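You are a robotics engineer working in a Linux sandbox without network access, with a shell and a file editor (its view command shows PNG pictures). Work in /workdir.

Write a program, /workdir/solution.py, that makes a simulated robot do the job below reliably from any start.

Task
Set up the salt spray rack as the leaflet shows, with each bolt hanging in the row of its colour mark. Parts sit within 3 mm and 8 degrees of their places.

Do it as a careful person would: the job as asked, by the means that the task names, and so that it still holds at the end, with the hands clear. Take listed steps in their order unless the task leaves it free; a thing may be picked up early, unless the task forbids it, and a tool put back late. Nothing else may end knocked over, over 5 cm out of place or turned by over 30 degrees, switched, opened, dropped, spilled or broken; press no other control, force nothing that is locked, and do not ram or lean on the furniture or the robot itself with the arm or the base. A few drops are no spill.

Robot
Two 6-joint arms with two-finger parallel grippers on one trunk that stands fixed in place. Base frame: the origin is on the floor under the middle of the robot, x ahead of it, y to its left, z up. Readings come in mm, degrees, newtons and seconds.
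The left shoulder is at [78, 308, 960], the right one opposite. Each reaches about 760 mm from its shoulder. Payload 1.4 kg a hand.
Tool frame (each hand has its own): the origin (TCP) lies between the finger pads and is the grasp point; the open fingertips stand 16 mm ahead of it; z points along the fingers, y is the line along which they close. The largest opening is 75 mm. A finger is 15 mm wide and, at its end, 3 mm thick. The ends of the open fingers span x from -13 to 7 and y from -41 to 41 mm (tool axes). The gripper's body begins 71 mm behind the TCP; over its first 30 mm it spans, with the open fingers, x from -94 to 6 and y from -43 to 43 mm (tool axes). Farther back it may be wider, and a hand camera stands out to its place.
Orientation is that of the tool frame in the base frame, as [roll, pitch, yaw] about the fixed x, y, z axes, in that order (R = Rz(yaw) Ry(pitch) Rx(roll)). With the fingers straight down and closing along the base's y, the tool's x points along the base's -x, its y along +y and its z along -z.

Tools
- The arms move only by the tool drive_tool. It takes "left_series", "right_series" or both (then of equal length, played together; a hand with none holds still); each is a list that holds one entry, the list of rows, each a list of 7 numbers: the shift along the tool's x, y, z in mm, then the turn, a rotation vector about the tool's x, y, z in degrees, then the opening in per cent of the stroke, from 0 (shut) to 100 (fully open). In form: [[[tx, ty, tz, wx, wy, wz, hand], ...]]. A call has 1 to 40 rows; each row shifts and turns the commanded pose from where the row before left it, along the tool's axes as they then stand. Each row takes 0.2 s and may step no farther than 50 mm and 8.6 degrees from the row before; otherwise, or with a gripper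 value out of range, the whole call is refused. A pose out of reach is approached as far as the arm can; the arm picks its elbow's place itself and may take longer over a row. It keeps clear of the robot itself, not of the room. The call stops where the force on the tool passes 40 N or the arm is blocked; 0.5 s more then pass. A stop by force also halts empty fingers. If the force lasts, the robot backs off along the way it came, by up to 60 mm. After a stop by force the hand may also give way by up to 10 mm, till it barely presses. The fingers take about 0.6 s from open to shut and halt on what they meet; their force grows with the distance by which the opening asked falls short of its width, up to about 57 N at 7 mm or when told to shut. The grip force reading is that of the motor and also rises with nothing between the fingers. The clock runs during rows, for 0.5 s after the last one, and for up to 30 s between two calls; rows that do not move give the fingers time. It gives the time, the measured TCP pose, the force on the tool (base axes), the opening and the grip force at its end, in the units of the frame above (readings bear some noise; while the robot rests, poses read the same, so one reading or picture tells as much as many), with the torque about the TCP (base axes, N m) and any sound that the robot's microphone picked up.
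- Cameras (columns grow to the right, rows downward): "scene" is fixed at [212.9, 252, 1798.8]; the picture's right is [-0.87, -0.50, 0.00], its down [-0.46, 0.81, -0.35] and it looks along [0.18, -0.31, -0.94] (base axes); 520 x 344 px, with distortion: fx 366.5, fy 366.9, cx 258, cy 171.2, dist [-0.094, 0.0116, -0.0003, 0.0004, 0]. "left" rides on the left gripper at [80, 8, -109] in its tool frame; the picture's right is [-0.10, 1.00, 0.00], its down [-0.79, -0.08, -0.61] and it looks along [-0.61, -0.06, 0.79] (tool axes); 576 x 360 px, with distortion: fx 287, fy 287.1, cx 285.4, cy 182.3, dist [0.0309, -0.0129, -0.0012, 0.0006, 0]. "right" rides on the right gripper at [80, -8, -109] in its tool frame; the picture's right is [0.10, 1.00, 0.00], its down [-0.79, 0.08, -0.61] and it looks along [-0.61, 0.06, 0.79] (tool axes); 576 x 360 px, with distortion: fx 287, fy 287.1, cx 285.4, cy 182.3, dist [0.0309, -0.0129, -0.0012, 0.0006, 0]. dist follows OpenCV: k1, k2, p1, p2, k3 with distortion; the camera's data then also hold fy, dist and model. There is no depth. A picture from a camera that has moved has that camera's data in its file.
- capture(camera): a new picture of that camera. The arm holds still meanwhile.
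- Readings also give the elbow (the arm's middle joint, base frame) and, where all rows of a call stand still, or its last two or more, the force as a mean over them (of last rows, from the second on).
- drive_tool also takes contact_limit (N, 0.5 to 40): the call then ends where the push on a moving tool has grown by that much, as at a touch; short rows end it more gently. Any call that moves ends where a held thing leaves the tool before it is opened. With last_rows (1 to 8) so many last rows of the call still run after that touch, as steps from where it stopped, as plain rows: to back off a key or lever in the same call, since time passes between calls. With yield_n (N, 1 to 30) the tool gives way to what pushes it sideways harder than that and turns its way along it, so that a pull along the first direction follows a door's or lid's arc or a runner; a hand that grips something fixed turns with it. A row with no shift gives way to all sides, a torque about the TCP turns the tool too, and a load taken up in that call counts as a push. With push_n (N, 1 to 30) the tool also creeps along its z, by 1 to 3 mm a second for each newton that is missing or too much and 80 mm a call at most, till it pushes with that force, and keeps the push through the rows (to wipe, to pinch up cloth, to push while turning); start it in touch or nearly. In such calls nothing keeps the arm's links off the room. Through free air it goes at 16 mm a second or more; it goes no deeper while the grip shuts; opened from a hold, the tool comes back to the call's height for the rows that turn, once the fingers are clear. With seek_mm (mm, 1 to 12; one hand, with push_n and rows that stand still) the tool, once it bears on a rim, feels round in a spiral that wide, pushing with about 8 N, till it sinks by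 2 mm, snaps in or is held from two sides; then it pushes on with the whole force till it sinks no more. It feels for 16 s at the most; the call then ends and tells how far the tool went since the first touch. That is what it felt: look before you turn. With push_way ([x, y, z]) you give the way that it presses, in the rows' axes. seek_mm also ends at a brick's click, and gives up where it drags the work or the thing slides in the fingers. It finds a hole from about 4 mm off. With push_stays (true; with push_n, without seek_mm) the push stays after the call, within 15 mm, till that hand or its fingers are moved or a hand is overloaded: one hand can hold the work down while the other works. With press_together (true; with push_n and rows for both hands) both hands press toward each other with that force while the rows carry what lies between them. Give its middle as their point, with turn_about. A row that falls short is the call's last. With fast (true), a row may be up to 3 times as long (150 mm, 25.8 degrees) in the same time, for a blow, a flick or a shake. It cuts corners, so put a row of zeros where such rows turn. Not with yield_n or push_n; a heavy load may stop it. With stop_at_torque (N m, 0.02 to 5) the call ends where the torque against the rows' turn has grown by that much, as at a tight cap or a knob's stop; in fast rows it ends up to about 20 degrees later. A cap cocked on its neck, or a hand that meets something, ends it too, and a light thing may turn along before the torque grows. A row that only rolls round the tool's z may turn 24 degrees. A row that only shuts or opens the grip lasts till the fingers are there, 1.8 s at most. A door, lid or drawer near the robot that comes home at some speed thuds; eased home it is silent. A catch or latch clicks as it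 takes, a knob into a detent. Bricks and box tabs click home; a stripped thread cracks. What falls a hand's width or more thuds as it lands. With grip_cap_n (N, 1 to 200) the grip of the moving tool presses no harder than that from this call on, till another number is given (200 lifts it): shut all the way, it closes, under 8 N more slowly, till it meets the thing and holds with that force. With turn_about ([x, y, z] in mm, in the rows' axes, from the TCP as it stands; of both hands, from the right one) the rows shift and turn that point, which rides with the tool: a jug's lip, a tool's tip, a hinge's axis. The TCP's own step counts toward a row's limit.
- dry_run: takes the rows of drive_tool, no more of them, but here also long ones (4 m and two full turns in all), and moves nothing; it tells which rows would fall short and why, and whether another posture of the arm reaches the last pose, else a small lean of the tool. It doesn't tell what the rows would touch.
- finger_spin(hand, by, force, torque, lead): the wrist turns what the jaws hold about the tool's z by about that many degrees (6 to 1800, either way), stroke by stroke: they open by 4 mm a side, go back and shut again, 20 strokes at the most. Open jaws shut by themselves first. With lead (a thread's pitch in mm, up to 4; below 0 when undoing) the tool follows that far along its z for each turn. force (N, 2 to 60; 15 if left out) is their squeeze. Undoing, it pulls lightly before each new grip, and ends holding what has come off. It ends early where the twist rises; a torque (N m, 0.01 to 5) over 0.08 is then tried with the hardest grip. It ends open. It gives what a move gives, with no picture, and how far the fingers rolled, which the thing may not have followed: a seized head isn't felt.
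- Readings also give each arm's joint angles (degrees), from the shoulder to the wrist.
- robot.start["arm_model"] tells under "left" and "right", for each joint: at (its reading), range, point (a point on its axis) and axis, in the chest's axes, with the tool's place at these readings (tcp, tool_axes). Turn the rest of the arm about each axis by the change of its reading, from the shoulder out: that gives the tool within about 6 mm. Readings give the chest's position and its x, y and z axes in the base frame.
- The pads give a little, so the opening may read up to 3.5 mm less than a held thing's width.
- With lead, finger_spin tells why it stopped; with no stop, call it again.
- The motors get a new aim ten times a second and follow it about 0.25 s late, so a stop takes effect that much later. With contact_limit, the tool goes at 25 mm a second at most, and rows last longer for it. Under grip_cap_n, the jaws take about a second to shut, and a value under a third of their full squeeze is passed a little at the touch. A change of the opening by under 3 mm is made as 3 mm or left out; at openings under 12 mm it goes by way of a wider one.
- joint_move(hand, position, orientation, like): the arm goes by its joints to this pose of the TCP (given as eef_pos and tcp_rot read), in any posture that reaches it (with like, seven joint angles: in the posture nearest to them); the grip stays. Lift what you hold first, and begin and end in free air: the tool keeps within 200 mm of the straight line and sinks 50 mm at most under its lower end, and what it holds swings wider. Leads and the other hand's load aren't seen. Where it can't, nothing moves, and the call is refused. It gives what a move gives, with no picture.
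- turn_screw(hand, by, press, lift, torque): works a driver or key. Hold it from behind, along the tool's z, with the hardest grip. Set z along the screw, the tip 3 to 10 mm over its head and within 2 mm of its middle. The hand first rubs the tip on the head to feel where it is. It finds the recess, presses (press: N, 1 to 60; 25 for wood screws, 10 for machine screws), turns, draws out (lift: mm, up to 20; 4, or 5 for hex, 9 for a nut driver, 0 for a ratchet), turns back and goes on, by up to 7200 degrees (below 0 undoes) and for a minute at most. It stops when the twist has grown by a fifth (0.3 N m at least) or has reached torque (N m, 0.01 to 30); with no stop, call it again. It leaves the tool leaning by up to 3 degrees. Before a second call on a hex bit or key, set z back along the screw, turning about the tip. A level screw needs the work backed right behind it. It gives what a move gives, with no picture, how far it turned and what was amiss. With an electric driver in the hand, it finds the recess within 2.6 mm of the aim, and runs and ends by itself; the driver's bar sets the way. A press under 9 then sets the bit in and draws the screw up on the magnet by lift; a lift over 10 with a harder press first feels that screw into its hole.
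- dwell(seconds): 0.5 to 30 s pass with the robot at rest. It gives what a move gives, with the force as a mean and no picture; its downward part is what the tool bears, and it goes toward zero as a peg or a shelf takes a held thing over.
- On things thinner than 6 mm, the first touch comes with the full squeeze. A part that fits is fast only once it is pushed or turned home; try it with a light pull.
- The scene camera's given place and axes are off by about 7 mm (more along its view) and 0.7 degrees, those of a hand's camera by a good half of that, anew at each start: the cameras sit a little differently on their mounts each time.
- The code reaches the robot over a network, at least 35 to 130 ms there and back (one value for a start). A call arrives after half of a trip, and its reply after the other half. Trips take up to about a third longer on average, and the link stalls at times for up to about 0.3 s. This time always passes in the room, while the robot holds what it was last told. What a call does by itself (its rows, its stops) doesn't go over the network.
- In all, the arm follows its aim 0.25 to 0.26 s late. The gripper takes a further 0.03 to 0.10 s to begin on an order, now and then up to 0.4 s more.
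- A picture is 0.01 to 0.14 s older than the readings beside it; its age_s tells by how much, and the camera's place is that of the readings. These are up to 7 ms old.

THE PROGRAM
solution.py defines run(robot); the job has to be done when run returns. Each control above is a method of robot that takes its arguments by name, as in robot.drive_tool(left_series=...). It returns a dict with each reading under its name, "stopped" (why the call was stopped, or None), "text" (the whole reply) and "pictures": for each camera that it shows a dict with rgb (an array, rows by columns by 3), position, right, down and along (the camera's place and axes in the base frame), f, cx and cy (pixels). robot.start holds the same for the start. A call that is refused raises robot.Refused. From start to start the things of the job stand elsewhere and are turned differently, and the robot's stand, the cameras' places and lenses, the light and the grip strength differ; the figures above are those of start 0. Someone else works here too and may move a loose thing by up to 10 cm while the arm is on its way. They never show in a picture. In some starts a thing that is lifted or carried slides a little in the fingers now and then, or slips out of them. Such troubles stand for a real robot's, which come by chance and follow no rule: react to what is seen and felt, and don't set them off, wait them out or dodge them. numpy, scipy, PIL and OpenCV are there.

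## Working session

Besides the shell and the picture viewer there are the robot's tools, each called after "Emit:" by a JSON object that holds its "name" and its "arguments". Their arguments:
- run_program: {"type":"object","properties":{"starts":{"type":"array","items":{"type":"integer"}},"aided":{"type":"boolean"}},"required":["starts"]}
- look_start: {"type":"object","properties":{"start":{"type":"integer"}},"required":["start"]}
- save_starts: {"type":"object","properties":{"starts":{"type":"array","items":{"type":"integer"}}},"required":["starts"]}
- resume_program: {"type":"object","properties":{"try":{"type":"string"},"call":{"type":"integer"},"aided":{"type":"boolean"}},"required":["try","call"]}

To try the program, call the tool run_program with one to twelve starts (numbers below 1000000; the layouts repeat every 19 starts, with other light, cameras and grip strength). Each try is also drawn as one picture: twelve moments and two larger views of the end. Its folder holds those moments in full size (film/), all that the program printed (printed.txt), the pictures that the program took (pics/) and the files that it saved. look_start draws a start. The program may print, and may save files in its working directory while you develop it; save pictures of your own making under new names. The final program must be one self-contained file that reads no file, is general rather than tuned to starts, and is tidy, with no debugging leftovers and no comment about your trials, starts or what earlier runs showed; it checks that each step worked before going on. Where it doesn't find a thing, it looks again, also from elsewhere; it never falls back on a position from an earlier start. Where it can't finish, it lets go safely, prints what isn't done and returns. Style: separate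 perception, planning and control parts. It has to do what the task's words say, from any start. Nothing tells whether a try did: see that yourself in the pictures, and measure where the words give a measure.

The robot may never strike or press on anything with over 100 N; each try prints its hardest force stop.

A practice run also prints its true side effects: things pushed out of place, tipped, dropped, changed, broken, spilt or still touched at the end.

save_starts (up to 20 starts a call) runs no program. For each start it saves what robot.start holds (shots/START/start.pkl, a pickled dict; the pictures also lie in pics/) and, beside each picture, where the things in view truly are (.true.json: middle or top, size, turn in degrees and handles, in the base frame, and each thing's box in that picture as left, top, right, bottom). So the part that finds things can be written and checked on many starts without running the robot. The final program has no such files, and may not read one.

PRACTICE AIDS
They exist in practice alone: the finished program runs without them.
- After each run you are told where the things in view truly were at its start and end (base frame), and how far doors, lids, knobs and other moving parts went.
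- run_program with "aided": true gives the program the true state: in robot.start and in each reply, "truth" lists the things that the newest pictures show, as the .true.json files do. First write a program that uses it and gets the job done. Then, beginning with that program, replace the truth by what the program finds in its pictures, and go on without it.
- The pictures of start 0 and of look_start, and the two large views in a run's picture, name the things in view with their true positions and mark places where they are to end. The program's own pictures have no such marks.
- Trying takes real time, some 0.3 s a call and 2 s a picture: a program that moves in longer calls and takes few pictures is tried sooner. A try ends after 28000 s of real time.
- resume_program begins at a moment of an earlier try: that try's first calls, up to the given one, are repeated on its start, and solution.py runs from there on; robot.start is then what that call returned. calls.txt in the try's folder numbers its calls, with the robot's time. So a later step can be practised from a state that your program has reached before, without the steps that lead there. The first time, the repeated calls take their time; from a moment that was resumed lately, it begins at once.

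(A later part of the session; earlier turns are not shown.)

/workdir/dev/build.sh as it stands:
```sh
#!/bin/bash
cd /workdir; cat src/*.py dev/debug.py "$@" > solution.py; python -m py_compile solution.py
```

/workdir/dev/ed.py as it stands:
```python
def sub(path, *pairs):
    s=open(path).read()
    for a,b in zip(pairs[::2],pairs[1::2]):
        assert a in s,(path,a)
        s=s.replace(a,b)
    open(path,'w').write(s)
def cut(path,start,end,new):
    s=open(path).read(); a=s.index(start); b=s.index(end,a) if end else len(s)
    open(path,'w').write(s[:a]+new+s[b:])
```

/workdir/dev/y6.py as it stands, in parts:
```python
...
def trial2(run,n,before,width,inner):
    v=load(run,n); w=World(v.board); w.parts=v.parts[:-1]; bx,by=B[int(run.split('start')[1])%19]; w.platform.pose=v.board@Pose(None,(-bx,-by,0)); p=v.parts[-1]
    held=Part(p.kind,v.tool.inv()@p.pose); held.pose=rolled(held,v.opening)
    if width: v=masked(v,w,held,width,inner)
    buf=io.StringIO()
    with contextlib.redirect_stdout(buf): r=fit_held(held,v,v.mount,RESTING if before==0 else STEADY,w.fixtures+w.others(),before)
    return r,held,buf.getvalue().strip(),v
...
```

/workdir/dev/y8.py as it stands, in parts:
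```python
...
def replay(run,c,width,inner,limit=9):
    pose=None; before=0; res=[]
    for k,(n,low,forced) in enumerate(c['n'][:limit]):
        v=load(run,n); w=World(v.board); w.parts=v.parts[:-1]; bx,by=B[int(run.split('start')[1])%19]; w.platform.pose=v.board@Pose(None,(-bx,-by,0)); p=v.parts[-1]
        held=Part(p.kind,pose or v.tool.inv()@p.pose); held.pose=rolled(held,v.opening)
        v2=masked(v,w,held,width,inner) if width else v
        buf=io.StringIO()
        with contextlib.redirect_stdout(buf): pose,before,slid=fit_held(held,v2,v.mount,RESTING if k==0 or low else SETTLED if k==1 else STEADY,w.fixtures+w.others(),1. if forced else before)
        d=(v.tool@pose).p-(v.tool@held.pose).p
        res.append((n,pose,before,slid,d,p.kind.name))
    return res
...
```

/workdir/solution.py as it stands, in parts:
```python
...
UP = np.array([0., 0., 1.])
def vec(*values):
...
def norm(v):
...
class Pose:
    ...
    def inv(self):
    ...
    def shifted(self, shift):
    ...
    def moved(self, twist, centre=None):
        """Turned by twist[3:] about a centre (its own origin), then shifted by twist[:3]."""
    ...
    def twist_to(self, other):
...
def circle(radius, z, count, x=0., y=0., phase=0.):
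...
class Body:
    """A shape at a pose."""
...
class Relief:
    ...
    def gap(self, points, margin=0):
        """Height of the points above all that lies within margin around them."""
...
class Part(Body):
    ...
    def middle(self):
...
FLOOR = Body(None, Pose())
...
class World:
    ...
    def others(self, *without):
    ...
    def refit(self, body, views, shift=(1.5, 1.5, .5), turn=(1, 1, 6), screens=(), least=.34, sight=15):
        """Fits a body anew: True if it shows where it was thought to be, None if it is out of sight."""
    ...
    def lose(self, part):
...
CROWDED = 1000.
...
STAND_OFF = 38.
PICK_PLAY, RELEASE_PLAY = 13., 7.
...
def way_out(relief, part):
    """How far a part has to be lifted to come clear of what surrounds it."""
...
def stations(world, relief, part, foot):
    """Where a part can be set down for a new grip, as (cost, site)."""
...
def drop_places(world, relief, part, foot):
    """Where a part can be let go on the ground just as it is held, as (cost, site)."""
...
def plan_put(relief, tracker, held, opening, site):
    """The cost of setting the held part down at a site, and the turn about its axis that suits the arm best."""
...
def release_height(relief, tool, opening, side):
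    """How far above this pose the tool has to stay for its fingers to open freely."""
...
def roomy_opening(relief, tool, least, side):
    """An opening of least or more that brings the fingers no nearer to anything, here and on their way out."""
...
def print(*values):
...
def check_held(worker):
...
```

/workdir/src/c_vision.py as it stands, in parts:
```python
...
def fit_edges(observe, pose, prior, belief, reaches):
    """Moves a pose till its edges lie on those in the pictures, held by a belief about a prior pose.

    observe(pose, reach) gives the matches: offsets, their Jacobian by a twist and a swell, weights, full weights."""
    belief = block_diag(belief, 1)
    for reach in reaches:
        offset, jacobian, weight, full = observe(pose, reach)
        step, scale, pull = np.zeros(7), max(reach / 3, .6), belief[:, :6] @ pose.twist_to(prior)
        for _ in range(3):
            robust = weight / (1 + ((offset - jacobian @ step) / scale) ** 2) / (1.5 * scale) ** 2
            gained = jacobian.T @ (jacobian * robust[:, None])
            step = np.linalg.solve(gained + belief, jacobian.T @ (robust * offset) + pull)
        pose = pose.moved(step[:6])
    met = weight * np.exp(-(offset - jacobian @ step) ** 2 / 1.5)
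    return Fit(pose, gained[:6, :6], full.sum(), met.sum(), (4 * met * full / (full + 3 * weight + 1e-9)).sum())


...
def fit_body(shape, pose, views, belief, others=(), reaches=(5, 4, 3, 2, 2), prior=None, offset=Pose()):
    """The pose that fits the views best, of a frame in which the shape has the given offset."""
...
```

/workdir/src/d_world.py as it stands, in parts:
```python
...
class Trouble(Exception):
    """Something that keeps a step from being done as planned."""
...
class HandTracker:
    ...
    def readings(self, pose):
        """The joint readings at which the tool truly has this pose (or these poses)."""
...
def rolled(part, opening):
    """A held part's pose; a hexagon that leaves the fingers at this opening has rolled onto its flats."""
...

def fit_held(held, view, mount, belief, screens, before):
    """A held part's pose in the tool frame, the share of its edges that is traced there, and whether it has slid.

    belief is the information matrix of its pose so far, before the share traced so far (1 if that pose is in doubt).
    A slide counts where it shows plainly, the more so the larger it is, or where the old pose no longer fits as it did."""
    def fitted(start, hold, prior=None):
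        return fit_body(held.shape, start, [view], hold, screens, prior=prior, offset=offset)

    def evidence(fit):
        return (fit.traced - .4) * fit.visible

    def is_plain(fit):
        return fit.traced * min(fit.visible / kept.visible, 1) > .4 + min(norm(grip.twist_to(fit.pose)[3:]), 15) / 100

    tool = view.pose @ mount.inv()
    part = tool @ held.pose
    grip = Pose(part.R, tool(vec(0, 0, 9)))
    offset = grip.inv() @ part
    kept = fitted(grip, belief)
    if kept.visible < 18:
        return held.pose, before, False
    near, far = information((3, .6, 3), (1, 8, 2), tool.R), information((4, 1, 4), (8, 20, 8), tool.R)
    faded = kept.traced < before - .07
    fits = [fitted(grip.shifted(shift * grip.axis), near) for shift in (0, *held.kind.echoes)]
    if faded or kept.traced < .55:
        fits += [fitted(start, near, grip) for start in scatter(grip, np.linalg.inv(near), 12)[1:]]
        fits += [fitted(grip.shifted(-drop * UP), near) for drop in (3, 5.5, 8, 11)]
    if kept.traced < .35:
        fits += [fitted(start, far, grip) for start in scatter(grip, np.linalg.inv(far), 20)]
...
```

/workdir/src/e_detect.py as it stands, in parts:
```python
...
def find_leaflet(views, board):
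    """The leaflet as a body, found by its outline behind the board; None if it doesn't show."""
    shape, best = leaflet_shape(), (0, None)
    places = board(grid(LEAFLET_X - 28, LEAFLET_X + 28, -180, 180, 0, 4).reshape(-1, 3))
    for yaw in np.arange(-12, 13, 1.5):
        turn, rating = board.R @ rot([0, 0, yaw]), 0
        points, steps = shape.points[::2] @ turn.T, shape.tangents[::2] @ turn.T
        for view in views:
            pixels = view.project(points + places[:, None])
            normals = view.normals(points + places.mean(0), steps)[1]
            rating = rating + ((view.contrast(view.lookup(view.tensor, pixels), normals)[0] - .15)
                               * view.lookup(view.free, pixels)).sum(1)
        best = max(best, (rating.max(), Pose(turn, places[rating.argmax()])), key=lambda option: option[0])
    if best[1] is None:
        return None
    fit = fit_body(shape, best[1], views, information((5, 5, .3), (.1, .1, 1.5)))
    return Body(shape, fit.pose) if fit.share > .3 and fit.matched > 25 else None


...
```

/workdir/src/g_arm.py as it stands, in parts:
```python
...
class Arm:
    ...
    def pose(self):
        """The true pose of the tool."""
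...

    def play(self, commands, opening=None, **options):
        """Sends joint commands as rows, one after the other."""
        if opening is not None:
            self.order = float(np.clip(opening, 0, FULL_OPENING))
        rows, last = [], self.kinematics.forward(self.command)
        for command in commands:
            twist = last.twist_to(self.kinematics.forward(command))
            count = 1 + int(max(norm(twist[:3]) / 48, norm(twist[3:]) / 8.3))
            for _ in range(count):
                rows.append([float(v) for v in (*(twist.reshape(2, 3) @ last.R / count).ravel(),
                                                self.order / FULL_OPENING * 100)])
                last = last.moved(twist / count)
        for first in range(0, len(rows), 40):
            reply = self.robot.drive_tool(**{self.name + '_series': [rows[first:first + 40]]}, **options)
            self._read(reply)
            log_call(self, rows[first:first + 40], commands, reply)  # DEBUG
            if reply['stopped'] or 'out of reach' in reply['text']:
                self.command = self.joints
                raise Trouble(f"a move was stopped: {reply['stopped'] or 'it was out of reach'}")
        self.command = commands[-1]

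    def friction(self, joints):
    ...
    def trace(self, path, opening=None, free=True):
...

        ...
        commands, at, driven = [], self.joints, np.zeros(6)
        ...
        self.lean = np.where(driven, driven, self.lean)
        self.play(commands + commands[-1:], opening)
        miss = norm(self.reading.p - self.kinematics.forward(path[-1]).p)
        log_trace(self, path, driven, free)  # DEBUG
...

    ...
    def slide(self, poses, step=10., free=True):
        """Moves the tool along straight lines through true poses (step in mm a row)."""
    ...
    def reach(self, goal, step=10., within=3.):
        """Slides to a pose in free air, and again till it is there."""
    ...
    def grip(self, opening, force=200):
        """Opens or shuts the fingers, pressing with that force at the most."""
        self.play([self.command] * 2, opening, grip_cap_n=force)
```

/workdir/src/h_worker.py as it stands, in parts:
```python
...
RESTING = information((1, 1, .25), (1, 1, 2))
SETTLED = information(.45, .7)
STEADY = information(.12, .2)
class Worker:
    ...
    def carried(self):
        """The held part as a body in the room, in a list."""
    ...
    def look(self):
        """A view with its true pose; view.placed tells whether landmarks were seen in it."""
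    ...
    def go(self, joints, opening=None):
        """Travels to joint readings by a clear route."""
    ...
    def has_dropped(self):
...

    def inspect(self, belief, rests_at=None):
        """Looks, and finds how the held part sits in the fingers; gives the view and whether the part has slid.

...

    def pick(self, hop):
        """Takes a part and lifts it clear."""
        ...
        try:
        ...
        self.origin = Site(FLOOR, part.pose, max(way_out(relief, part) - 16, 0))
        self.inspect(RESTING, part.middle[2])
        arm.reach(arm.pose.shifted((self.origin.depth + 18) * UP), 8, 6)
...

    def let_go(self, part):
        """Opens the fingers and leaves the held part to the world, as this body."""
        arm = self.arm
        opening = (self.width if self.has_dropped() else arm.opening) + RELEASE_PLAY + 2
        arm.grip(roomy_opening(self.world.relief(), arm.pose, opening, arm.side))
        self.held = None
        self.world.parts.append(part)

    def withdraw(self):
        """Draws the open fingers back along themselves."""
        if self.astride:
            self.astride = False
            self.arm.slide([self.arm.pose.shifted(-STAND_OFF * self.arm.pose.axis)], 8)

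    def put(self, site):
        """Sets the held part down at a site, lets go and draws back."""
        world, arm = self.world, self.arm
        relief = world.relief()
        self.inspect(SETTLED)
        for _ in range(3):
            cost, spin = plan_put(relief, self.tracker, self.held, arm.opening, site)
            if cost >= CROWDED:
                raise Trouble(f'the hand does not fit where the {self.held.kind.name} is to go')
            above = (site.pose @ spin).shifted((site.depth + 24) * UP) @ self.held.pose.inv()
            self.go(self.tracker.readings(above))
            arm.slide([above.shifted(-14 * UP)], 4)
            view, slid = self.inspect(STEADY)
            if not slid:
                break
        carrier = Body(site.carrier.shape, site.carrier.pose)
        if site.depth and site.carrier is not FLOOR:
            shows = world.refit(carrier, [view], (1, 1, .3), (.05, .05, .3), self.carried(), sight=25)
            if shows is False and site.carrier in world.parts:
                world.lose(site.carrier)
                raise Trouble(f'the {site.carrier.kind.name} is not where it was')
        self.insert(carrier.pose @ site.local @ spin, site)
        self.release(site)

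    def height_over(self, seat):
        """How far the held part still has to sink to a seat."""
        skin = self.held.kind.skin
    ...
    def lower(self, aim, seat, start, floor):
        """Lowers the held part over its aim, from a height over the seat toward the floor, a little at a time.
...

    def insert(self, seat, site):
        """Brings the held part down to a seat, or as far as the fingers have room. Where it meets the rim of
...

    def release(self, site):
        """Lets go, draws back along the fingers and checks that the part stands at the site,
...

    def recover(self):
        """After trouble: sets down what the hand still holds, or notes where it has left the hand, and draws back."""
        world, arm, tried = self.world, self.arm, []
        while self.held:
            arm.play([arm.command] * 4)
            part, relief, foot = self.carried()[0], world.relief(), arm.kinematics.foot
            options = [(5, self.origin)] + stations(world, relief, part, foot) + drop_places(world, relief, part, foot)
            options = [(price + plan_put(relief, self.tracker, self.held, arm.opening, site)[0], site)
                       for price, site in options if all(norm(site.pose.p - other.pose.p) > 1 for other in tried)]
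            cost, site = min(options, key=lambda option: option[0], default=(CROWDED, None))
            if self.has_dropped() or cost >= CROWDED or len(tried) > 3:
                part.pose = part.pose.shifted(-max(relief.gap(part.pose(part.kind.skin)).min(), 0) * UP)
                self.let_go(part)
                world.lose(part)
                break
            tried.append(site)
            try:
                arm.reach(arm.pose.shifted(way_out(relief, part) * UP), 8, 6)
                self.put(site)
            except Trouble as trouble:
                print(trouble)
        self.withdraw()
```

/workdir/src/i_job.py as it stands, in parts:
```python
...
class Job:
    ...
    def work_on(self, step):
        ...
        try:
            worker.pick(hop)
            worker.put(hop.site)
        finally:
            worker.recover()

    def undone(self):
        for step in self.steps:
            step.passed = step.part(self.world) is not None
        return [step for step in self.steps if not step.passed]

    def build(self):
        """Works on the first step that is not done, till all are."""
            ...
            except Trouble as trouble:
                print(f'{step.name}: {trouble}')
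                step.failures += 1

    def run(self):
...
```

```bash
cd /workdir; cp old/src_023/c_vision.py old/src_023/e_detect.py src/; cd dev; python - <<'E'
from ed import *
sub('../src/d_world.py',
'''def fit_held(held, view, mount, belief, screens, before):
    """A held part's pose in the tool frame, the share of its edges that is traced there, and whether it has slid.

    belief is''', '''def fit_held(held, views, mount, belief, screens, before):
    """A held part's pose in the tool frame, the share of its edges that is traced there, and whether it has slid.

    The camera rides with the part, so all views are taken as seen from the last one's place.
    belief is''',
'''fit_body(held.shape, start, [view], hold,''', '''fit_body(held.shape, start, views, hold,''',
'''    tool = view.pose @ mount.inv()
    part = tool @ held.pose
''', '''    for view in views:
        view.pose = views[-1].pose
    tool = view.pose @ mount.inv()
    part = tool @ held.pose
''',
'''    if kept.visible < 18:
''','''    if kept.visible < 18 * len(views):
''')
cut('../src/h_worker.py', '    def inspect(self', '    def pick(self', '''    def inspect(self, views, belief, rests_at=None):
        """Finds how the held part sits in the fingers, and tells whether it has slid.

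        rests_at is the height of the part's middle where something is felt to bear it."""
        if self.has_dropped():
            raise Trouble(f'the {self.held.kind.name} has slipped out')
        self.held.pose = rolled(self.held, self.arm.opening)
        if rests_at is not None:
            part = self.carried()[0]
            self.held.pose = self.arm.pose.inv() @ part.pose.shifted(np.clip(.7 * (rests_at - part.middle[2]), -2, 2) * UP)
        self.held.pose, self.traced, slid = fit_held(self.held, views, self.camera.mount, belief,
                                                     self.world.fixtures + self.world.others(), self.traced)
        check_held(self)  # DEBUG
        return slid

    def inspect_aloft(self):
        """Lifts the held part and finds its pose anew, from two heights at which different things lie behind it."""
        views = []
        for _ in range(2):
            self.arm.slide([self.arm.pose.shifted(28 * UP)], 8)
            views.append(self.look())
        self.traced = 1.
        print('    aloft')  # DEBUG
        self.inspect(views, SETTLED)

''')
sub('../src/h_worker.py', "self.inspect(RESTING, part.middle[2])", "self.inspect([self.look()], RESTING, part.middle[2])")
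cut('../src/h_worker.py', '    def let_go(self', '    def height_over(self', '''    def let_go(self, part):
        """Opens the fingers and leaves the held part to the world, as this body."""
        arm = self.arm
        opening = (self.width if self.has_dropped() else arm.opening) + RELEASE_PLAY + 2
        arm.grip(roomy_opening(self.world.relief(), arm.pose, opening, arm.side))
        self.held = None
        self.world.parts.append(part)

    def withdraw(self):
        """Draws the open fingers back along themselves, or upward where the arm can't do that."""
        if self.astride:
            self.astride = False
            back = self.arm.pose.shifted(-STAND_OFF * self.arm.pose.axis)
            self.arm.slide([back if self.arm.reaches(back) else self.arm.pose.shifted(STAND_OFF * UP)], 8)

    def put(self, site):
        """Sets the held part down at a site, lets go and draws back.
        Where it has slid on the way or does not go in, it is lifted, looked at and brought again."""
        self.inspect([self.look()], SETTLED)
        for again in range(4):
            seat, view = self.hover(site)
            slid = not again and self.inspect([view], STEADY)
            if not slid and self.insert(seat, site, again):
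                return self.release(site)
            self.inspect_aloft()
        self.world.hints.append(seat(self.held.kind.middle))
        raise Trouble(f'the {self.held.kind.name} does not go into its place')

    def hover(self, site):
        """Brings the held part to just above a site; gives a view from there and, before it, the seat as it shows."""
        world, arm = self.world, self.arm
        cost, spin = plan_put(world.relief(), self.tracker, self.held, arm.opening, site)
        if cost >= CROWDED:
            raise Trouble(f'the hand does not fit where the {self.held.kind.name} is to go')
        above = (site.pose @ spin).shifted((site.depth + 24) * UP) @ self.held.pose.inv()
        self.go(self.tracker.readings(above))
        arm.slide([above.shifted(-14 * UP)], 4)
        view, carrier = self.look(), Body(site.carrier.shape, site.carrier.pose)
        if site.depth and site.carrier is not FLOOR:
            shows = world.refit(carrier, [view], (1, 1, .3), (.05, .05, .3), self.carried(), sight=25)
            if shows is False and site.carrier in world.parts:
                world.lose(site.carrier)
                raise Trouble(f'the {site.carrier.kind.name} is not where it was')
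        return carrier.pose @ site.local @ spin, view

''')
cut('../src/h_worker.py', '    def insert(self', '    def release(self', '''    def insert(self, seat, site, again):
        """Brings the held part down to a seat, or as far as the fingers have room, and tells whether it got there.

        Where it meets the rim of its hole or its pin, it is checked for a slide, lifted, aimed anew and lowered again,
        in circles that are the wider the more often it has been brought again."""
        floor = release_height(self.world.relief(), seat @ self.held.pose.inv(), self.arm.opening, self.arm.side)
        lead, grip = np.zeros(6), self.held.pose
        print('    hover', round(floor, 1), seat.twist_to(self.arm.pose @ self.held.pose))  # DEBUG
        for attempt in range(4 + again if site.depth else 1):
            radius = np.clip(.4 * (attempt - 2 + again), 0, 2.5) * (attempt > 0)
            trial = np.append(circle(radius, 0, 1, phase=137 * (attempt + 5 * again)), np.zeros(3))
            height = self.lower(seat.moved(lead + trial), seat, site.depth, floor)
            if height < floor + max(4, site.depth / 5) + (attempt + again > 2) * site.slide / 2 + 3 * (not site.depth):
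                return True
            if 1.5 < abs(height - site.depth) < 13:
                self.inspect([self.look()], RESTING, seat(self.held.kind.middle)[2] + site.depth)
            else:
                self.inspect([self.look()], STEADY)
            if norm(grip.twist_to(self.held.pose)[3:]) > 8:
                break
            error = seat.twist_to(self.arm.pose @ self.held.pose) - trial
            print('      seen', attempt, error + trial)  # DEBUG
            lead -= np.clip(error * vec(.6, .6, 0, .3, .3, .5), -3, 3)
        return False

''')
cut('../src/h_worker.py', '    def recover(self', None, '''    def recover(self):
        """After trouble: sets down what the hand still holds, or notes where it has left the hand, and draws back."""
        world, arm, tried = self.world, self.arm, []
        while self.held:
            arm.wait()
            part, relief, foot = self.carried()[0], world.relief(), arm.kinematics.foot
            options = drop_places(world, relief, part, foot)
            if len(tried) < 2:
                options += [(5, self.origin)] + stations(world, relief, part, foot)
            options = [(price + plan_put(relief, self.tracker, self.held, arm.opening, site)[0], site)
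                       for price, site in options if all(norm(site.pose.p - other.pose.p) > 1 for other in tried)]
            cost, site = min(options, key=lambda option: option[0], default=(CROWDED, None))
            if self.has_dropped() or cost >= CROWDED or len(tried) > 4:
                print('    abandon', self.has_dropped(), cost, len(tried), part.middle)  # DEBUG
                part.pose = part.pose.shifted(-max(relief.gap(part.pose(part.kind.skin)).min(), 0) * UP)
                self.let_go(part)
                world.lose(part)
                break
            tried.append(site)
            try:
                arm.reach(arm.pose.shifted(way_out(relief, part) * UP), 8, 6)
                self.put(site)
            except Trouble as trouble:
                print(f'While setting the {part.kind.name} aside: {trouble}')
        self.withdraw()
''')
sub('../src/g_arm.py',
'''        """Sends joint commands as rows, one after the other."""''',
'''        """Sends joint commands as rows, one after the other; tells why they were stopped, if they were."""''',
'''                raise Trouble(f"a move was stopped: {reply['stopped'] or 'it was out of reach'}")
        self.command = commands[-1]
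''', '''                return reply['stopped'] or 'it was out of reach'
        self.command = commands[-1]
        return None
''',
'''        self.play(commands + commands[-1:], opening)
''', '''        stopped = self.play(commands + commands[-1:], opening)
        if stopped:
            raise Trouble(f'a move was stopped: {stopped}')
''',
'''    def play(self''', '''    def reaches(self, pose):
        return np.isfinite(self.tracker.readings(pose)).all()

    def play(self''',
'''        self.play([self.command] * 2, opening, grip_cap_n=force)''', '''        for _ in range(3):
            if not self.play([self.command] * 2, opening, grip_cap_n=force):
                break

    def wait(self):
        """Stands still till empty fingers would have shut."""
        self.play([self.command] * 4)''')
sub('../src/i_job.py', '''        try:
            worker.pick(hop)
            worker.put(hop.site)
        finally:
            worker.recover()
''', '''        try:
            worker.pick(hop)
            worker.put(hop.site)
        except Trouble as trouble:
            self.note_failure(step, trouble)
        worker.recover()

    def note_failure(self, step, trouble):
        print(f'Trouble with {step.name}: {trouble}')
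        step.failures += 1
''', '''                print(f'{step.name}: {trouble}')
                step.failures += 1
''', '''                self.note_failure(step, trouble)
''')
E
sed -i 's/fit_held(held,v,/fit_held(held,[v],/; s/fit_held(held,v2,/fit_held(held,[v2],/' y1.py y6.py y8.py; bash build.sh; grep -n "aloft" ../solution.py
```

```text
1955:    def inspect_aloft(self):
1962:        print('    aloft')  # DEBUG
2031:            self.inspect_aloft()
```

```bash
cd /workdir/dev; python - <<'E'
from ed import *
sub('../src/h_worker.py', 'gives a view from there and, before it, the seat as it shows.', "gives the seat's pose as it shows from there, and that view.")
sub('../src/g_arm.py', '''            reply = self.robot.drive_tool(**{self.name + '_series': [rows[first:first + 40]]}, **options)
''', '''            try:
                reply = self.robot.drive_tool(**{self.name + '_series': [rows[first:first + 40]]}, **options)
            except self.robot.Refused as refusal:
                raise Trouble(f'a move was refused: {refusal}') from refusal
''')
E
bash build.sh; sed -i 's/slid = not again and self.inspect(\[view\], STEADY)/slid = not again and (self.inspect([view], STEADY) or True)/' ../solution.py; grep -n "or True" ../solution.py
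```

```text
2031:            slid = not again and (self.inspect([view], STEADY) or True)
```

Emit:
{"name": "run_program", "arguments": {"starts": [140,121], "aided": true}}

```text
start 140: the program ran to its end; ended at 826 s after 530 calls; force stops 0; side effects: none; picture: runs/025_start140/film.png
truly, at the start (base frame, mm): plated sample nut middle [308.0, -172.0, 759.0], turned -109.0 degrees; plated sample nut middle [489.0, -124.0, 759.0], turned 59.0 degrees; rack post middle [280.0, 365.0, 792.0], turned -90.0 degrees; rack post middle [280.0, 313.0, 792.0], turned -90.0 degrees; rack post middle [280.0, 261.0, 792.0], turned -90.0 degrees; rack post middle [280.0, 209.0, 792.0], turned -90.0 degrees; rack deck middle [410.0, 290.0, 775.0], turned -90.0 degrees; zinc sample bolt middle [369.0, -343.0, 782.0], turned -16.0 degrees; zinc sample bolt middle [548.0, -241.0, 750.0], turned 40.0 degrees; yellow sample bolt middle [189.0, -163.0, 770.0], turned 135.0 degrees; yellow sample bolt middle [240.0, -423.0, 770.0], turned -123.0 degrees; black sample bolt middle [337.0, -240.0, 782.0], turned -87.0 degrees; black sample bolt middle [338.0, -417.0, 770.0], turned 128.0 degrees; fog collector tube middle [513.0, -321.0, 782.0], turned 42.0 degrees; fog collector funnel middle [203.0, -312.0, 764.0], turned -15.0 degrees; salt spray rack base middle [360.0, 15.0, 770.0], turned -90.0 degrees
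truly, at the end (base frame, mm): plated sample nut middle [325.0, -59.0, 775.0], turned -90.0 degrees; plated sample nut middle [325.0, -104.0, 775.0], turned 30.0 degrees; rack post middle [405.0, -13.0, 796.0], turned -149.0 degrees; rack post middle [404.0, 136.0, 796.0], turned -120.0 degrees; rack post middle [317.0, -14.0, 796.0], turned -122.0 degrees; rack post middle [316.0, 136.0, 796.0], turned -105.0 degrees; rack deck middle [360.0, 61.0, 839.0], turned -90.0 degrees; zinc sample bolt middle [393.0, 106.0, 812.0], turned 31.0 degrees; zinc sample bolt middle [326.0, 106.0, 812.0], turned 149.0 degrees; yellow sample bolt middle [327.0, 61.0, 812.0], turned 150.0 degrees; yellow sample bolt middle [394.0, 62.0, 812.0], turned -30.0 degrees; black sample bolt middle [326.0, 16.0, 812.0], turned -32.0 degrees; black sample bolt middle [395.0, 16.0, 812.0], turned -148.0 degrees; fog collector tube middle [388.0, -83.0, 799.0], turned 72.0 degrees; fog collector funnel middle [388.0, -82.0, 854.0], turned -75.0 degrees; orange cloth middle [479.0, -482.0, 761.0], its own corners [[546.0, -455.0, 757.0], [526.0, -567.0, 762.0], [533.0, -511.0, 792.0], [442.0, -396.0, 741.0]], 22% lying open
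Trouble with a yellow bolt: the bolt is not where it was
Trouble with a yellow bolt: a move was stopped: it was out of reach
The rack is set up.

start 121: the program ran to its end; ended at 1387 s after 810 calls; force stops 0; side effects: none; picture: runs/025_start121/film.png
truly, at the start (base frame, mm): plated sample nut middle [308.0, -172.0, 759.0], turned -109.0 degrees; plated sample nut middle [489.0, -124.0, 759.0], turned 59.0 degrees; rack post middle [280.0, 365.0, 792.0], turned -90.0 degrees; rack post middle [280.0, 313.0, 792.0], turned -90.0 degrees; rack post middle [280.0, 261.0, 792.0], turned -90.0 degrees; rack post middle [280.0, 209.0, 792.0], turned -90.0 degrees; rack deck middle [410.0, 290.0, 775.0], turned -90.0 degrees; zinc sample bolt middle [369.0, -343.0, 782.0], turned -16.0 degrees; zinc sample bolt middle [548.0, -241.0, 750.0], turned 40.0 degrees; yellow sample bolt middle [189.0, -163.0, 770.0], turned 135.0 degrees; yellow sample bolt middle [240.0, -423.0, 770.0], turned -123.0 degrees; black sample bolt middle [337.0, -240.0, 782.0], turned -87.0 degrees; black sample bolt middle [338.0, -417.0, 770.0], turned 128.0 degrees; fog collector tube middle [513.0, -321.0, 782.0], turned 42.0 degrees; fog collector funnel middle [203.0, -312.0, 764.0], turned -15.0 degrees; salt spray rack base middle [360.0, 15.0, 770.0], turned -90.0 degrees
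truly, at the end (base frame, mm): plated sample nut middle [325.0, -58.0, 775.0], turned -90.0 degrees; plated sample nut middle [325.0, -104.0, 775.0], turned -31.0 degrees; rack post middle [404.0, -13.0, 796.0], turned -150.0 degrees; rack post middle [404.0, 137.0, 796.0], turned -122.0 degrees; rack post middle [316.0, -13.0, 796.0], turned -120.0 degrees; rack post middle [316.0, 137.0, 796.0], turned -104.0 degrees; rack deck middle [361.0, 62.0, 839.0], turned -90.0 degrees; zinc sample bolt middle [394.0, 107.0, 812.0], turned 29.0 degrees; zinc sample bolt middle [327.0, 107.0, 812.0], turned 90.0 degrees; yellow sample bolt middle [326.0, 61.0, 812.0], turned 149.0 degrees; yellow sample bolt middle [395.0, 62.0, 812.0], turned 29.0 degrees; black sample bolt middle [327.0, 17.0, 812.0], turned 30.0 degrees; black sample bolt middle [395.0, 17.0, 812.0], turned -152.0 degrees; fog collector tube middle [388.0, -83.0, 799.0], turned 75.0 degrees; fog collector funnel middle [389.0, -83.0, 854.0], turned -75.0 degrees; orange cloth middle [479.0, -482.0, 761.0], its own corners [[546.0, -455.0, 757.0], [526.0, -567.0, 762.0], [533.0, -511.0, 792.0], [442.0, -396.0, 741.0]], 22% lying open
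Trouble with a zinc bolt: a move was stopped: stopped in row 5 (right hand): the held thing left the tool; the commanded pose is now the measured one
Trouble with a zinc bolt: the bolt does not go into its place
While setting the bolt aside: the bolt does not show where it was set down
Trouble with a yellow bolt: the bolt is not where it was
Trouble with a yellow bolt: a move was stopped: it was out of reach
The rack is set up.
```

```bash
cd /workdir; for s in 140 121; do echo == $s; python - <<E
import re
L=open('runs/025_start$s/log.txt').read().split('\n')
for i,l in enumerate(L):
    if 'aloft' in l:
        prev=[x for x in L[max(0,i-6):i] if 'held err' in x]
        print(L[i-2].split()[1], (prev[-1] if prev else '').replace('held err','').strip(),' -> ',L[i+2].replace('held err','').strip() if 'held err' in L[i+2] else '-', ' '.join(L[i+1].split()[1:4]))
E
grep -n "CALL" -A2 runs/025_start$s/log.txt | cut -c1-200 | head -0; done; grep -n "CALL" runs/025_start140/log.txt runs/025_start121/log.txt | cut -c1-150
```

```text
== 140
17 [-0.02  0.79  0.28] tilt 0.1 1  ->  [-0.21  0.42  0.38] tilt 0.3 1 0.65 0.65 86
25 [-0.08  1.35 -1.21] tilt 0.4 1  ->  [-0.42  1.23 -0.38] tilt 0.3 1 0.64 0.64 86
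33 [ 0.42 -0.06  0.31] tilt 1.1 1  ->  [-0.41 -0.36  0.79] tilt 0.7 1 0.66 0.67 114
41 [0.79 0.63 0.54] tilt 0.2 0  ->  [ 0.46  0.49 -0.04] tilt 0.4 0 0.7 0.7 108
52 [-0.45  0.75  0.1 ] tilt 0.2 0  ->  [-0.54  0.    0.59] tilt 0.2 0 0.54 0.56 106
63 [0.23 0.63 0.47] tilt 0.3 0  ->  [0.57 0.39 0.05] tilt 0.3 1 0.56 0.6 106
74 [-0.05  0.52  0.13] tilt 0.7 1  ->  [-0.24  0.78 -0.02] tilt 0.3 0 0.62 0.62 597
82 [0.61 1.4  0.22] tilt 0.9 1  ->  [0.73 2.09 0.24] tilt 1.1 1 0.72 0.73 126
90 [-0.86  2.42 -0.48] tilt 8.2 2  ->  [ 0.64 -1.58 -3.98] tilt 3.8 1 SLID 0.54 0.62
98 [ 0.2   0.73 -0.28] tilt 81.4 83  ->  [ 0.52  1.08 -0.37] tilt 81.6 83 0.56 0.56 136
106 [0.08 2.26 0.75] tilt 0.7 1  ->  [-0.13  1.59  1.17] tilt 0.6 1 0.55 0.57 151
117 [0.17 1.03 0.09] tilt 0.9 0  ->  [0.92 0.79 0.34] tilt 1.6 1 0.72 0.76 118
134 [ 0.03  0.48 -0.29] tilt 0.3 1  ->  [ 0.55  0.26 -0.12] tilt 0.5 1 0.65 0.66 95
142 [ 0.72  1.34 -0.64] tilt 0.2 2  ->  [ 1.34  0.39 -0.9 ] tilt 0.8 2 0.67 0.67 126
150 [ 0.4   1.76 -0.09] tilt 0.7 2  ->  [0.21 1.   0.28] tilt 0.4 2 0.76 0.76 118
158 [0.41 0.93 0.46] tilt 0.2 2  ->  [0.28 1.06 0.44] tilt 0.3 2 0.58 0.63 117
166 [ 0.55  1.05 -0.45] tilt 0.9 1  ->  [-0.14  1.33 -0.29] tilt 0.7 0 0.66 0.67 136
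174 [ 0.21  0.57 -0.16] tilt 0.6 1  ->  [-0.33 -0.57  0.21] tilt 0.6 1 0.82 0.82 130
== 121
27 [-0.1  -0.53  0.22] tilt 0.4 1  ->  [ 0.12 -0.57  0.41] tilt 0.1 1 0.51 0.56 92
35 [-0.12  0.23  1.32] tilt 0.1 1  ->  [-0.69  0.2   1.39] tilt 0.3 1 0.52 0.55 92
43 [-0.37  0.04  0.92] tilt 1.0 1  ->  [0.09 0.17 1.45] tilt 0.5 0 0.66 0.68 108
51 [-0.06 -0.51 -0.38] tilt 0.5 1  ->  [ 0.1  -0.04  0.67] tilt 0.7 1 0.66 0.66 104
62 [-0.26  0.28 -0.03] tilt 0.4 0  ->  [-0.27  0.34  0.56] tilt 0.3 0 0.59 0.59 104
73 [-0.2  -0.24 -0.37] tilt 0.3 0  ->  [ 0.37 -0.05  0.56] tilt 0.2 0 0.54 0.54 108
84 [-0.34 -0.08 -0.48] tilt 0.6 1  ->  [ 0.57  0.08 -0.29] tilt 0.3 0 0.63 0.63 607
92 [0.05 1.14 0.61] tilt 0.8 0  ->  [-0.38  1.61 -0.21] tilt 1.0 0 0.64 0.65 126
140 [ 0.42 -0.36 -6.37] tilt 3.3 2  ->  [  8.79   5.46 -11.01] tilt 13.2 2 SLID 0.59 0.86
148 [  1.01  -7.96 -16.75] tilt 0.4 14  ->  [  1.26  -6.95 -16.47] tilt 1.0 14 0.86 0.87 56
157 [  2.68  -9.   -16.1 ] tilt 0.9 16  ->  [  2.52  -9.09 -16.62] tilt 1.5 16 0.84 0.87 55
167 [  3.35 -10.73 -17.14] tilt 0.2 21  ->  [  3.63 -11.   -17.51] tilt 0.3 21 0.76 0.8 56
171 [ -2.35 -11.36 -24.5 ] tilt 0.7 21  ->  [ -1.61 -11.22 -25.43] tilt 0.5 21 0.6 0.58 74
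192 [-0.53 -0.37 -0.31] tilt 105.4 108  ->  [ 0.41 -0.93 -0.79] tilt 105.6 108 0.62 0.67 117
200 [0.28 0.66 0.84] tilt 1.0 2  ->  [0.78 0.73 0.7 ] tilt 0.3 1 0.59 0.63 153
209 [ 0.63  0.46 -0.6 ] tilt 3.0 3  ->  [ 0.62  0.42 -1.12] tilt 3.1 3 0.63 0.66 116
226 [-2.65  0.14 -3.44] tilt 0.6 10  ->  [-2.25 -0.21  0.68] tilt 0.6 8 0.36 0.36 117
234 [-4.62 -1.35 -0.81] tilt 0.1 11  ->  [ 0.8  -0.   -2.15] tilt 10.5 11 SLID 0.5 0.61
242 [ 0.22  0.68 -0.32] tilt 0.5 1  ->  [ 0.46  0.37 -0.9 ] tilt 0.4 2 0.53 0.59 130
250 [-0.19  0.76 -1.01] tilt 3.7 1  ->  [-0.27  0.26 -0.8 ] tilt 3.5 1 0.68 0.73 120
258 [ 1.64  0.71 -0.28] tilt 85.0 84  ->  [ 1.52  0.98 -0.31] tilt 85.5 84 0.65 0.7 126
266 [-0.19  1.81  0.78] tilt 0.9 1  ->  [-0.01  0.81  1.03] tilt 1.1 0 0.68 0.69 153
275 [ 0.33  1.11 -0.74] tilt 0.6 1  ->  [ 0.75  0.14 -0.02] tilt 1.0 1 0.67 0.68 150
284 [-0.16  0.6   0.16] tilt 1.2 2  ->  [-0.63  0.17  0.65] tilt 1.2 1 0.81 0.81 134
runs/025_start140/log.txt:493:  CALL 5 rows time_s: 603.8 | left_eef_pos: [247.1, 471.6, 1011.5] | left_tcp_rot: [179.6, -0.5, 145.0] | left_wrist_for
runs/025_start140/log.txt:494:  CALL from [ 63.11  48.74  47.8   85.57  98.78 -71.75] joints [ 63.12  48.36  45.62  87.22  98.76 -71.81] opening 25.6
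runs/025_start140/log.txt:495:  CALL commands [[ 63.08  49.61  45.06  87.56  98.79 -71.77]
runs/025_start121/log.txt:476:  CALL 22 rows time_s: 529.2 | left_eef_pos: [253.5, 469.5, 1014.0] | left_tcp_rot: [179.0, 0.7, 144.9] | left_wrist_for
runs/025_start121/log.txt:477:  CALL from [  8.98  39.75  98.63  11.41 108.23  51.64] joints [  6.35  28.19  92.91  29.23 108.63  53.01] opening 0.0
runs/025_start121/log.txt:478:  CALL commands [[  9.01  38.29  97.63  14.11 108.26  51.63]
runs/025_start121/log.txt:1020:  CALL 5 rows time_s: 1080.0 | left_eef_pos: [247.5, 468.6, 1011.3] | left_tcp_rot: [-179.4, 0.5, 145.0] | left_wrist_f
runs/025_start121/log.txt:1021:  CALL from [50.27 49.7  44.32 84.57 90.16 50.94] joints [50.24 49.67 40.13 87.65 90.12 50.91] opening 23.4
runs/025_start121/log.txt:1022:  CALL commands [[50.24 50.17 41.99 86.39 90.12 50.91]
```

```bash
cd /workdir; sed -n 484,500p runs/025_start140/log.txt | cut -c1-200; echo; sed -n 1010,1028p runs/025_start121/log.txt | cut -c1-200; echo; sed -n 462,760p runs/025_start121/log.txt | grep -vE "examine|refit (bolt|nut|post|tube|deck)|^ \[" | cut -c1-170 | head -120
```

```text
      held err [ 0.23  1.05 -0.21] tilt 0.3 1
    reach [-2.33 -1.05  2.61 -0.34  0.58  0.03]
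    look 129 r t 592.7 0.71 535 [-0.09  0.42  0.12  0.03 -0.04  0.  ]
      held err [ 0.86  0.74 -0.69] tilt 0.7 1
    look 130 r t 600.5 0.58 487 [-1.22  0.73  0.05 -0.04  0.13  0.26]
    refit base 0.65 191 [-0.04  0.06  0.02  0.    0.    0.14]
    inspect  0.51 0.6 49 58 5.2 [ 0.15 -0.06  0.08  0.03  0.05  0.  ] [ 8.74 -1.21  0.48  1.12  8.62  0.27]
      held err [-0.95  0.77 -0.22] tilt 0.5 1
    look 131 r t 602.5 0.58 521 [-0.58  0.79  0.41  0.09  0.    0.11]
  CALL 5 rows time_s: 603.8 | left_eef_pos: [247.1, 471.6, 1011.5] | left_tcp_rot: [179.6, -0.5, 145.0] | left_wrist_force: [0.7, 0.7, -0.5] | left_torque: [0.08, -0.02, 0.02] | left_opening: 40.3 | l
  CALL from [ 63.11  48.74  47.8   85.57  98.78 -71.75] joints [ 63.12  48.36  45.62  87.22  98.76 -71.81] opening 25.6
  CALL commands [[ 63.08  49.61  45.06  87.56  98.79 -71.77]
 [ 63.06  50.12  42.51  89.59  98.79 -71.78]
 [ 63.05  50.8   39.65  91.77  98.8  -71.79]
 [ 63.04  51.7   36.36  94.15  98.8  -71.81]
 [ 63.04  51.7   36.36  94.15  98.8  -71.81]]
Trouble with a yellow bolt: a move was stopped: it was out of reach

      held err [ 0.   -0.28  0.19] tilt 0.6 1
    reach [-1.64 -2.1  -1.07 -0.49  0.27 -0.16]
    look 221 r t 1071.1 0.6 1009 [ 0.65  0.04 -0.13 -0.07 -0.15 -0.15]
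    inspect SLID 0.46 0.63 47 49 4.9 [ 1.04 -0.05  0.21  0.15  0.67  0.01] [ 5.75 -0.65  3.07  0.88  6.01 -0.63]
      held err [-1.28 -0.13 -1.66] tilt 5.7 1
    look 222 r t 1076.1 0.57 910 [ 0.03 -0.75 -0.48 -0.19 -0.04  0.01]
    refit base 0.68 255 [ 0.28 -0.05 -0.01  0.    0.01  0.01]
    inspect SLID 0.23 0.64 54 59 5.4 [ 0.01  0.13 -0.   -0.08  0.01 -0.  ] [ 2.7   0.31  4.3  -0.24  3.03 -0.11]
      held err [-2.86 -0.14 -3.47] tilt 3.0 8
    look 223 r t 1078.6 0.57 985 [ 0.08  0.09 -0.17 -0.05 -0.09  0.02]
  CALL 5 rows time_s: 1080.0 | left_eef_pos: [247.5, 468.6, 1011.3] | left_tcp_rot: [-179.4, 0.5, 145.0] | left_wrist_force: [-0.3, -0.1, 0.2] | left_torque: [0.0, 0.01, 0.01] | left_opening: 0.0 | le
  CALL from [50.27 49.7  44.32 84.57 90.16 50.94] joints [50.24 49.67 40.13 87.65 90.12 50.91] opening 23.4
  CALL commands [[50.24 50.17 41.99 86.39 90.12 50.91]
 [50.23 50.89 39.05 88.61 90.12 50.89]
 [50.21 51.85 35.65 91.05 90.12 50.88]
 [50.2  53.15 31.56 93.84 90.12 50.87]
 [50.2  53.15 31.56 93.84 90.12 50.87]]
Trouble with a yellow bolt: a move was stopped: it was out of reach
    reach [-0.  -0.1  0.  -0.  -0.   0. ]

STEP a zinc bolt (-34, 92.0, 781.7) try 2
  hop 66.2 take 22.0 direct 1000.6 arm -1 width 15.6 at 38.0 tilt 33 skew 0 (array([ 237., -513.,  748.]), array([-0.7 , -0.7 ,  0.09]))
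    look 112 r t 519.1 0.57 70 [ 0.9   0.71  0.6   0.13 -0.21 -0.  ]
    arrive [-1.62 -2.15 -0.85 -0.1   0.23 -0.01]
    at grip [-0.58  1.15  1.25] [0.32 0.2  0.11]
    gripped 14.7 51.0
    look 113 r t 523.9 0.6 41 [ 0.16  0.47  0.54  0.04 -0.06  0.11]
    inspect SLID 0.24 0.49 37 35 4.0 [-0.21  0.89  0.42  0.29 -0.4   0.64] [-1.27  1.08 -4.14  3.87  3.62  0.63]
      held err [-1.32  0.53  0.59] tilt 82.8 85
    reach [ 2.85  0.13  3.11  0.12 -0.42 -0.02]
    look 114 r t 526.5 0.53 47 [-0.57 -0.02 -0.53  0.05  0.12 -0.04]
    inspect  0.59 0.63 34 34 0.5 [-0.06  0.08 -0.22  0.09  0.27  0.09] [ 0.95 -0.05 -2.64  0.13  1.39  0.03]
      held err [-0.87  0.4  -0.05] tilt 83.4 85
  CALL 22 rows time_s: 529.2 | left_eef_pos: [253.5, 469.5, 1014.0] | left_tcp_rot: [179.0, 0.7, 144.9] | left_wrist_force: [-0.5, -0.1, 0.2] | left_torque: [0.01, 0.05, 
  CALL from [  8.98  39.75  98.63  11.41 108.23  51.64] joints [  6.35  28.19  92.91  29.23 108.63  53.01] opening 0.0
  CALL commands [[  9.01  38.29  97.63  14.11 108.26  51.63]
Trouble with a zinc bolt: a move was stopped: stopped in row 5 (right hand): the held thing left the tool; the commanded pose is now the measured one
    abandon True 7.895991325522858 0 [ 546.19 -271.05  880.78]
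STEP a zinc bolt (-34, 92.0, 781.7) try 3
    look 115 r t 536.7 0.6 148 [-0.86  0.23 -0.01 -0.03  0.14  0.06]
    look 116 r t 539.0 0.59 158 [-0.47 -0.41 -0.59 -0.08  0.17  0.01]
    look 117 r t 541.8 0.68 160 [ 0.23 -0.02  0.11 -0.02 -0.1   0.02]
    look 118 r t 544.4 0.57 562 [-0.38 -0.02 -0.31  0.01  0.13 -0.1 ]
    look 119 r t 547.1 0.56 702 [ 0.3  -0.09  0.22  0.11 -0.11 -0.03]
    openness 12.7
STEP a zinc bolt (-34, 92.0, 781.7) try 4
    look 120 l t 566.9 0.49 766 [ 0.28  0.42 -0.29  0.1   0.03  0.02]
    look 121 l t 570.0 0.6 1148 [ 1.05 -0.2   0.08 -0.08 -0.29  0.01]
    look 122 l t 573.4 0.52 480 [-0.76  0.77  0.41  0.08  0.09  0.17]
    look 123 l t 576.3 0.61 1069 [ 0.24 -0.26  0.31 -0.14 -0.13 -0.04]
    look 124 l t 578.8 0.56 328 [-0.16  0.5  -0.3  -0.01  0.17  0.07]
    look 125 l t 584.6 0.54 693 [ 0.06 -0.22  0.42 -0.09  0.08  0.11]
    look 126 r t 591.1 0.58 425 [-0.06  0.3  -0.19  0.11  0.02 -0.08]
    look 127 r t 593.7 0.57 491 [-0.46 -0.15  0.26  0.01  0.08 -0.01]
    look 128 r t 595.7 0.56 528 [ 0.3   0.04 -0.04  0.06 -0.02 -0.08]
    look 129 r t 597.7 0.56 664 [ 0.41 -0.38  0.3  -0.01 -0.04  0.01]
    look 130 r t 601.1 0.56 905 [ 0.27  0.37 -0.24  0.11 -0.09  0.  ]
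    look 131 r t 603.6 0.58 842 [ 0.45 -0.24 -0.36 -0.09 -0.15  0.09]
    look 132 r t 606.4 0.62 316 [-0.14  0.06  0.14  0.05  0.14 -0.03]
    look 133 r t 609.1 0.67 420 [-0.25  0.18 -0.43  0.09  0.13 -0.05]
    look 134 r t 612.5 0.59 770 [ 0.35  0.21 -0.06  0.03 -0.14  0.02]
    look 135 r t 615.2 0.54 1039 [-0.44 -0.46 -0.17 -0.04  0.16 -0.08]
    openness 6.8
    refit funnel 0.7 274 [-0.23  0.04 -0.05  0.35  0.49 -0.03]
  found bolt zinc [ 543.76 -264.92  749.67] [-0.96 -0.26  0.12]
STEP a zinc bolt (-34, 92.0, 781.7) try 5
  hop 48.8 take 25.6 direct 1001.5 arm -1 width 26.8 at 55.0 tilt 36 skew 12 (array([ 382., -253.,  752.]), array([0., 0., 1.]))
    look 136 r t 646.9 0.64 93 [ 0.9  -0.54  0.42 -0.02 -0.11 -0.02]
    arrive [ 1.76  1.25 -1.11 -0.14 -0.21 -0.27]
    at grip [-0.73  0.98  0.78] [0.17 0.17 0.3 ]
    gripped 23.4 51.3
    look 137 r t 651.7 0.53 65 [ 0.49  0.84 -0.23  0.08 -0.04  0.08]
    inspect SLID 0.36 0.53 30 28 2.8 [-0.94 -0.54 -0.2  -0.01 -0.74 -0.13] [-1.99 -0.45  0.4   0.06  0.89 -0.53]
      held err [0.91 0.34 0.13] tilt 84.9 84
    reach [ 2.47 -0.14  4.31  0.08 -0.67  0.06]
    look 138 r t 653.8 0.6 60 [-0.35 -0.54 -0.67 -0.    0.11 -0.06]
    inspect  0.57 0.58 38 37 0.1 [-0.14 -0.01 -0.06  0.01  0.02 -0.01] [-0.48 -0.02  0.57  0.04  0.17  0.04]
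      held err [ 1.01 -0.12  0.32] tilt 84.1 83
    look 139 r t 662.3 0.57 462 [ 0.71 -0.24  0.   -0.17 -0.04 -0.11]
    refit base 0.68 327 [-0.06  0.17  0.1   0.02 -0.01  0.03]
    inspect SLID 0.43 0.6 38 38 2.3 [-0.03 -0.05 -0.01  0.03  0.    0.03] [-5.69  0.27  3.34  0.18 -2.47  0.75]
      held err [ 0.42 -0.36 -6.37] tilt 3.3 2
    look 140 r t 664.3 0.56 517 [-0.01 -0.55 -0.13 -0.11  0.05 -0.14]
    look 141 r t 666.1 0.56 551 [-0.45  0.41 -0.13 -0.05  0.06  0.04]
    aloft
    inspect SLID 0.59 0.86 81 55 11.1 [ 0.11  0.56  0.12 -0.04  0.04 -0.09] [ 8.    6.81 16.07 -3.17 15.37 -4.86]
      held err [  8.79   5.46 -11.01] tilt 13.2 2
    look 142 r t 679.0 0.61 375 [ 0.2  -0.02 -0.51  0.06  0.03 -0.07]
    refit base 0.75 369 [ 0.01  0.    0.07 -0.   -0.01  0.02]
    hover 0.0 [-0.97  0.37 38.11  0.44  0.33  0.18]
    lower 22.0 [-0.1   1.26 21.72  0.07  0.1   0.26] [1.0, -0.5, 1.3]
    lower 8.7 [ 2.88 -2.71 16.33 -0.99 -1.01  0.15] [-2.2, 0.7, 4.9]
    lower 3.3 [ 4.41 -4.41 16.57 -1.81 -1.41  0.27] [-3.2, 0.0, 7.5]
    look 143 r t 684.4 0.61 371 [-0.21  0.16  0.18  0.01  0.06  0.02]
    inspect  0.81 0.81 28 28 0.2 [ 0.02  0.01  0.02 -0.    0.01 -0.01] [-0.85  0.31  1.11  0.04 -0.1  -0.39]
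      held err [  1.37  -8.29 -13.21] tilt 2.3 12
      seen 0 [ 4.12 -4.27 16.73 -1.8  -1.36 -0.72]
    lower 22.0 [-1.63  3.03 22.82  0.59  0.48  0.58] [0.1, -0.3, 2.2]
    lower 9.8 [ 2.5   0.66 19.25 -0.48 -0.83  0.68] [-0.7, -0.2, 4.1]
    lower 5.8 [ 3.65 -1.43 19.43 -0.99 -1.45  0.55] [-2.2, -0.1, 6.8]
    look 144 r t 691.0 0.61 372 [-0.08  1.33 -0.05  0.06  0.12  0.25]
    inspect  0.66 0.84 27 28 1.2 [-0.08 -0.12 -0.01  0.05  0.01  0.12] [-5.17  0.16  6.07  0.27 -0.36  0.06]
      held err [ 0.73 -7.39 -9.6 ] tilt 1.7 12
      seen 1 [ 3.52  0.12 21.33 -0.87 -1.43  0.74]
    lower 22.0 [-4.5   3.42 22.9   1.02  0.9   0.11] [-1.6, -1.7, 1.8]
    lower 9.9 [ 3.14  0.13 20.87 -0.22 -1.3   0.21] [-0.3, 2.2, 6.1]
    lower 5.9 [ 4.19 -0.94 20.92 -0.79 -1.77  0.15] [-3.0, -0.2, 8.6]
    look 145 r t 697.8 0.61 368 [ 0.12 -0.54  0.32 -0.01 -0.05 -0.12]
    inspect SLID 0.58 0.83 28 28 1.5 [ 0.11 -0.06  0.12  0.26 -0.04 -0.16] [-5.78  0.58  7.12  0.18 -0.21 -0.13]
      held err [  1.91  -8.16 -15.85] tilt 1.9 13
      seen 2 [ 4.88 -1.51 14.08 -0.61 -1.77  0.32]
    lower 22.0 [-7.77  4.55 21.11  1.31  1.51  0.08] [0.2, -1.0, 0.9]
    lower 8.1 [-3.86  2.38 14.34  0.72  0.35 -0.02] [-0.8, 0.2, 4.4]
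    lower 1.3 [-0.03 -0.75 14.35 -0.48 -0.65  0.03] [-3.7, -3.3, 7.2]
    look 146 r t 704.6 0.6 379 [ 0.01  1.08 -0.1   0.09  0.07  0.14]
    inspect  0.82 0.84 28 28 0.1 [ 0.01 -0.02  0.01  0.01  0.01  0.  ] [-0.38  0.1   0.42  0.08 -0.11 -0.26]
      held err [  1.57  -8.28 -16.68] tilt 0.7 13
      seen 3 [-0.08  0.48 14.24 -0.39 -0.6  -0.03]
    lower 22.0 [-8.18  4.13 22.48  1.21  1.43  0.13] [-0.6, 0.3, 1.2]
    lower 9.5 [-6.99  3.33 14.47  0.91  0.82  0.15] [-1.1, -1.9, 4.0]
    lower 1.5 [-1.55  0.58 14.04  0.   -0.36  0.04] [-3.1, -1.0, 6.0]
    look 147 r t 711.4 0.6 381 [-0.21 -0.51  0.13 -0.03  0.   -0.1 ]
    inspect  0.82 0.83 28 28 0.1 [ 0.02 -0.01  0.02  0.    0.01 -0.  ] [-0.39  0.14  0.41  0.04 -0.14 -0.24]
      held err [  1.01  -7.96 -16.75] tilt 0.4 14
      seen 4 [-1.76 -0.02 14.17 -0.04 -0.36 -0.07]
    look 148 r t 713.2 0.62 368 [-0.24  0.08 -0.85  0.08  0.11 -0.01]
    look 149 r t 714.9 0.63 379 [-0.13 -0.4  -0.21  0.01  0.07 -0.09]
    aloft
    inspect  0.86 0.87 56 58 0.3 [-0.01 -0.01  0.03  0.04 -0.02 -0.06] [-1.44  0.19  1.82  0.2  -0.15 -0.31]
      held err [  1.26  -6.95 -16.47] tilt 1.0 14
    look 150 r t 718.6 0.62 380 [-0.03  0.65 -0.35  0.08  0.1   0.1 ]
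    refit base 0.75 370 [ 0.05 -0.05  0.03 -0.   -0.   -0.  ]
    hover 0.0 [-1.87 -0.37 39.13 -0.22  0.55  0.39]
    lower 22.0 [ 0.54  1.31 20.57  0.27 -0.    0.06] [0.4, 0.5, 1.8]
    lower 7.6 [ 4.62 -0.21 13.58 -0.55 -1.2   0.13] [-2.3, 0.0, 6.0]
    lower 0.6 [ 8.19 -1.85 13.86 -1.23 -2.12  0.22] [-4.2, -0.3, 7.6]
    look 151 r t 723.9 0.61 365 [ 0.23  0.26  0.37  0.02 -0.05  0.05]
    inspect  0.81 0.82 28 28 0.2 [ 0.07 -0.01  0.06  0.    0.04  0.  ] [-0.27  0.1   1.08 -0.02  0.31 -0.05]
      held err [  2.4   -9.   -16.75] tilt 2.5 14
      seen 0 [ 8.56 -1.62 14.24 -1.24 -2.2   0.19]
```

```bash
cd /workdir/dev; python show.py 025_start121 136 137 138 140 141 148 222 224 226 232
```

```text
(no output)
```

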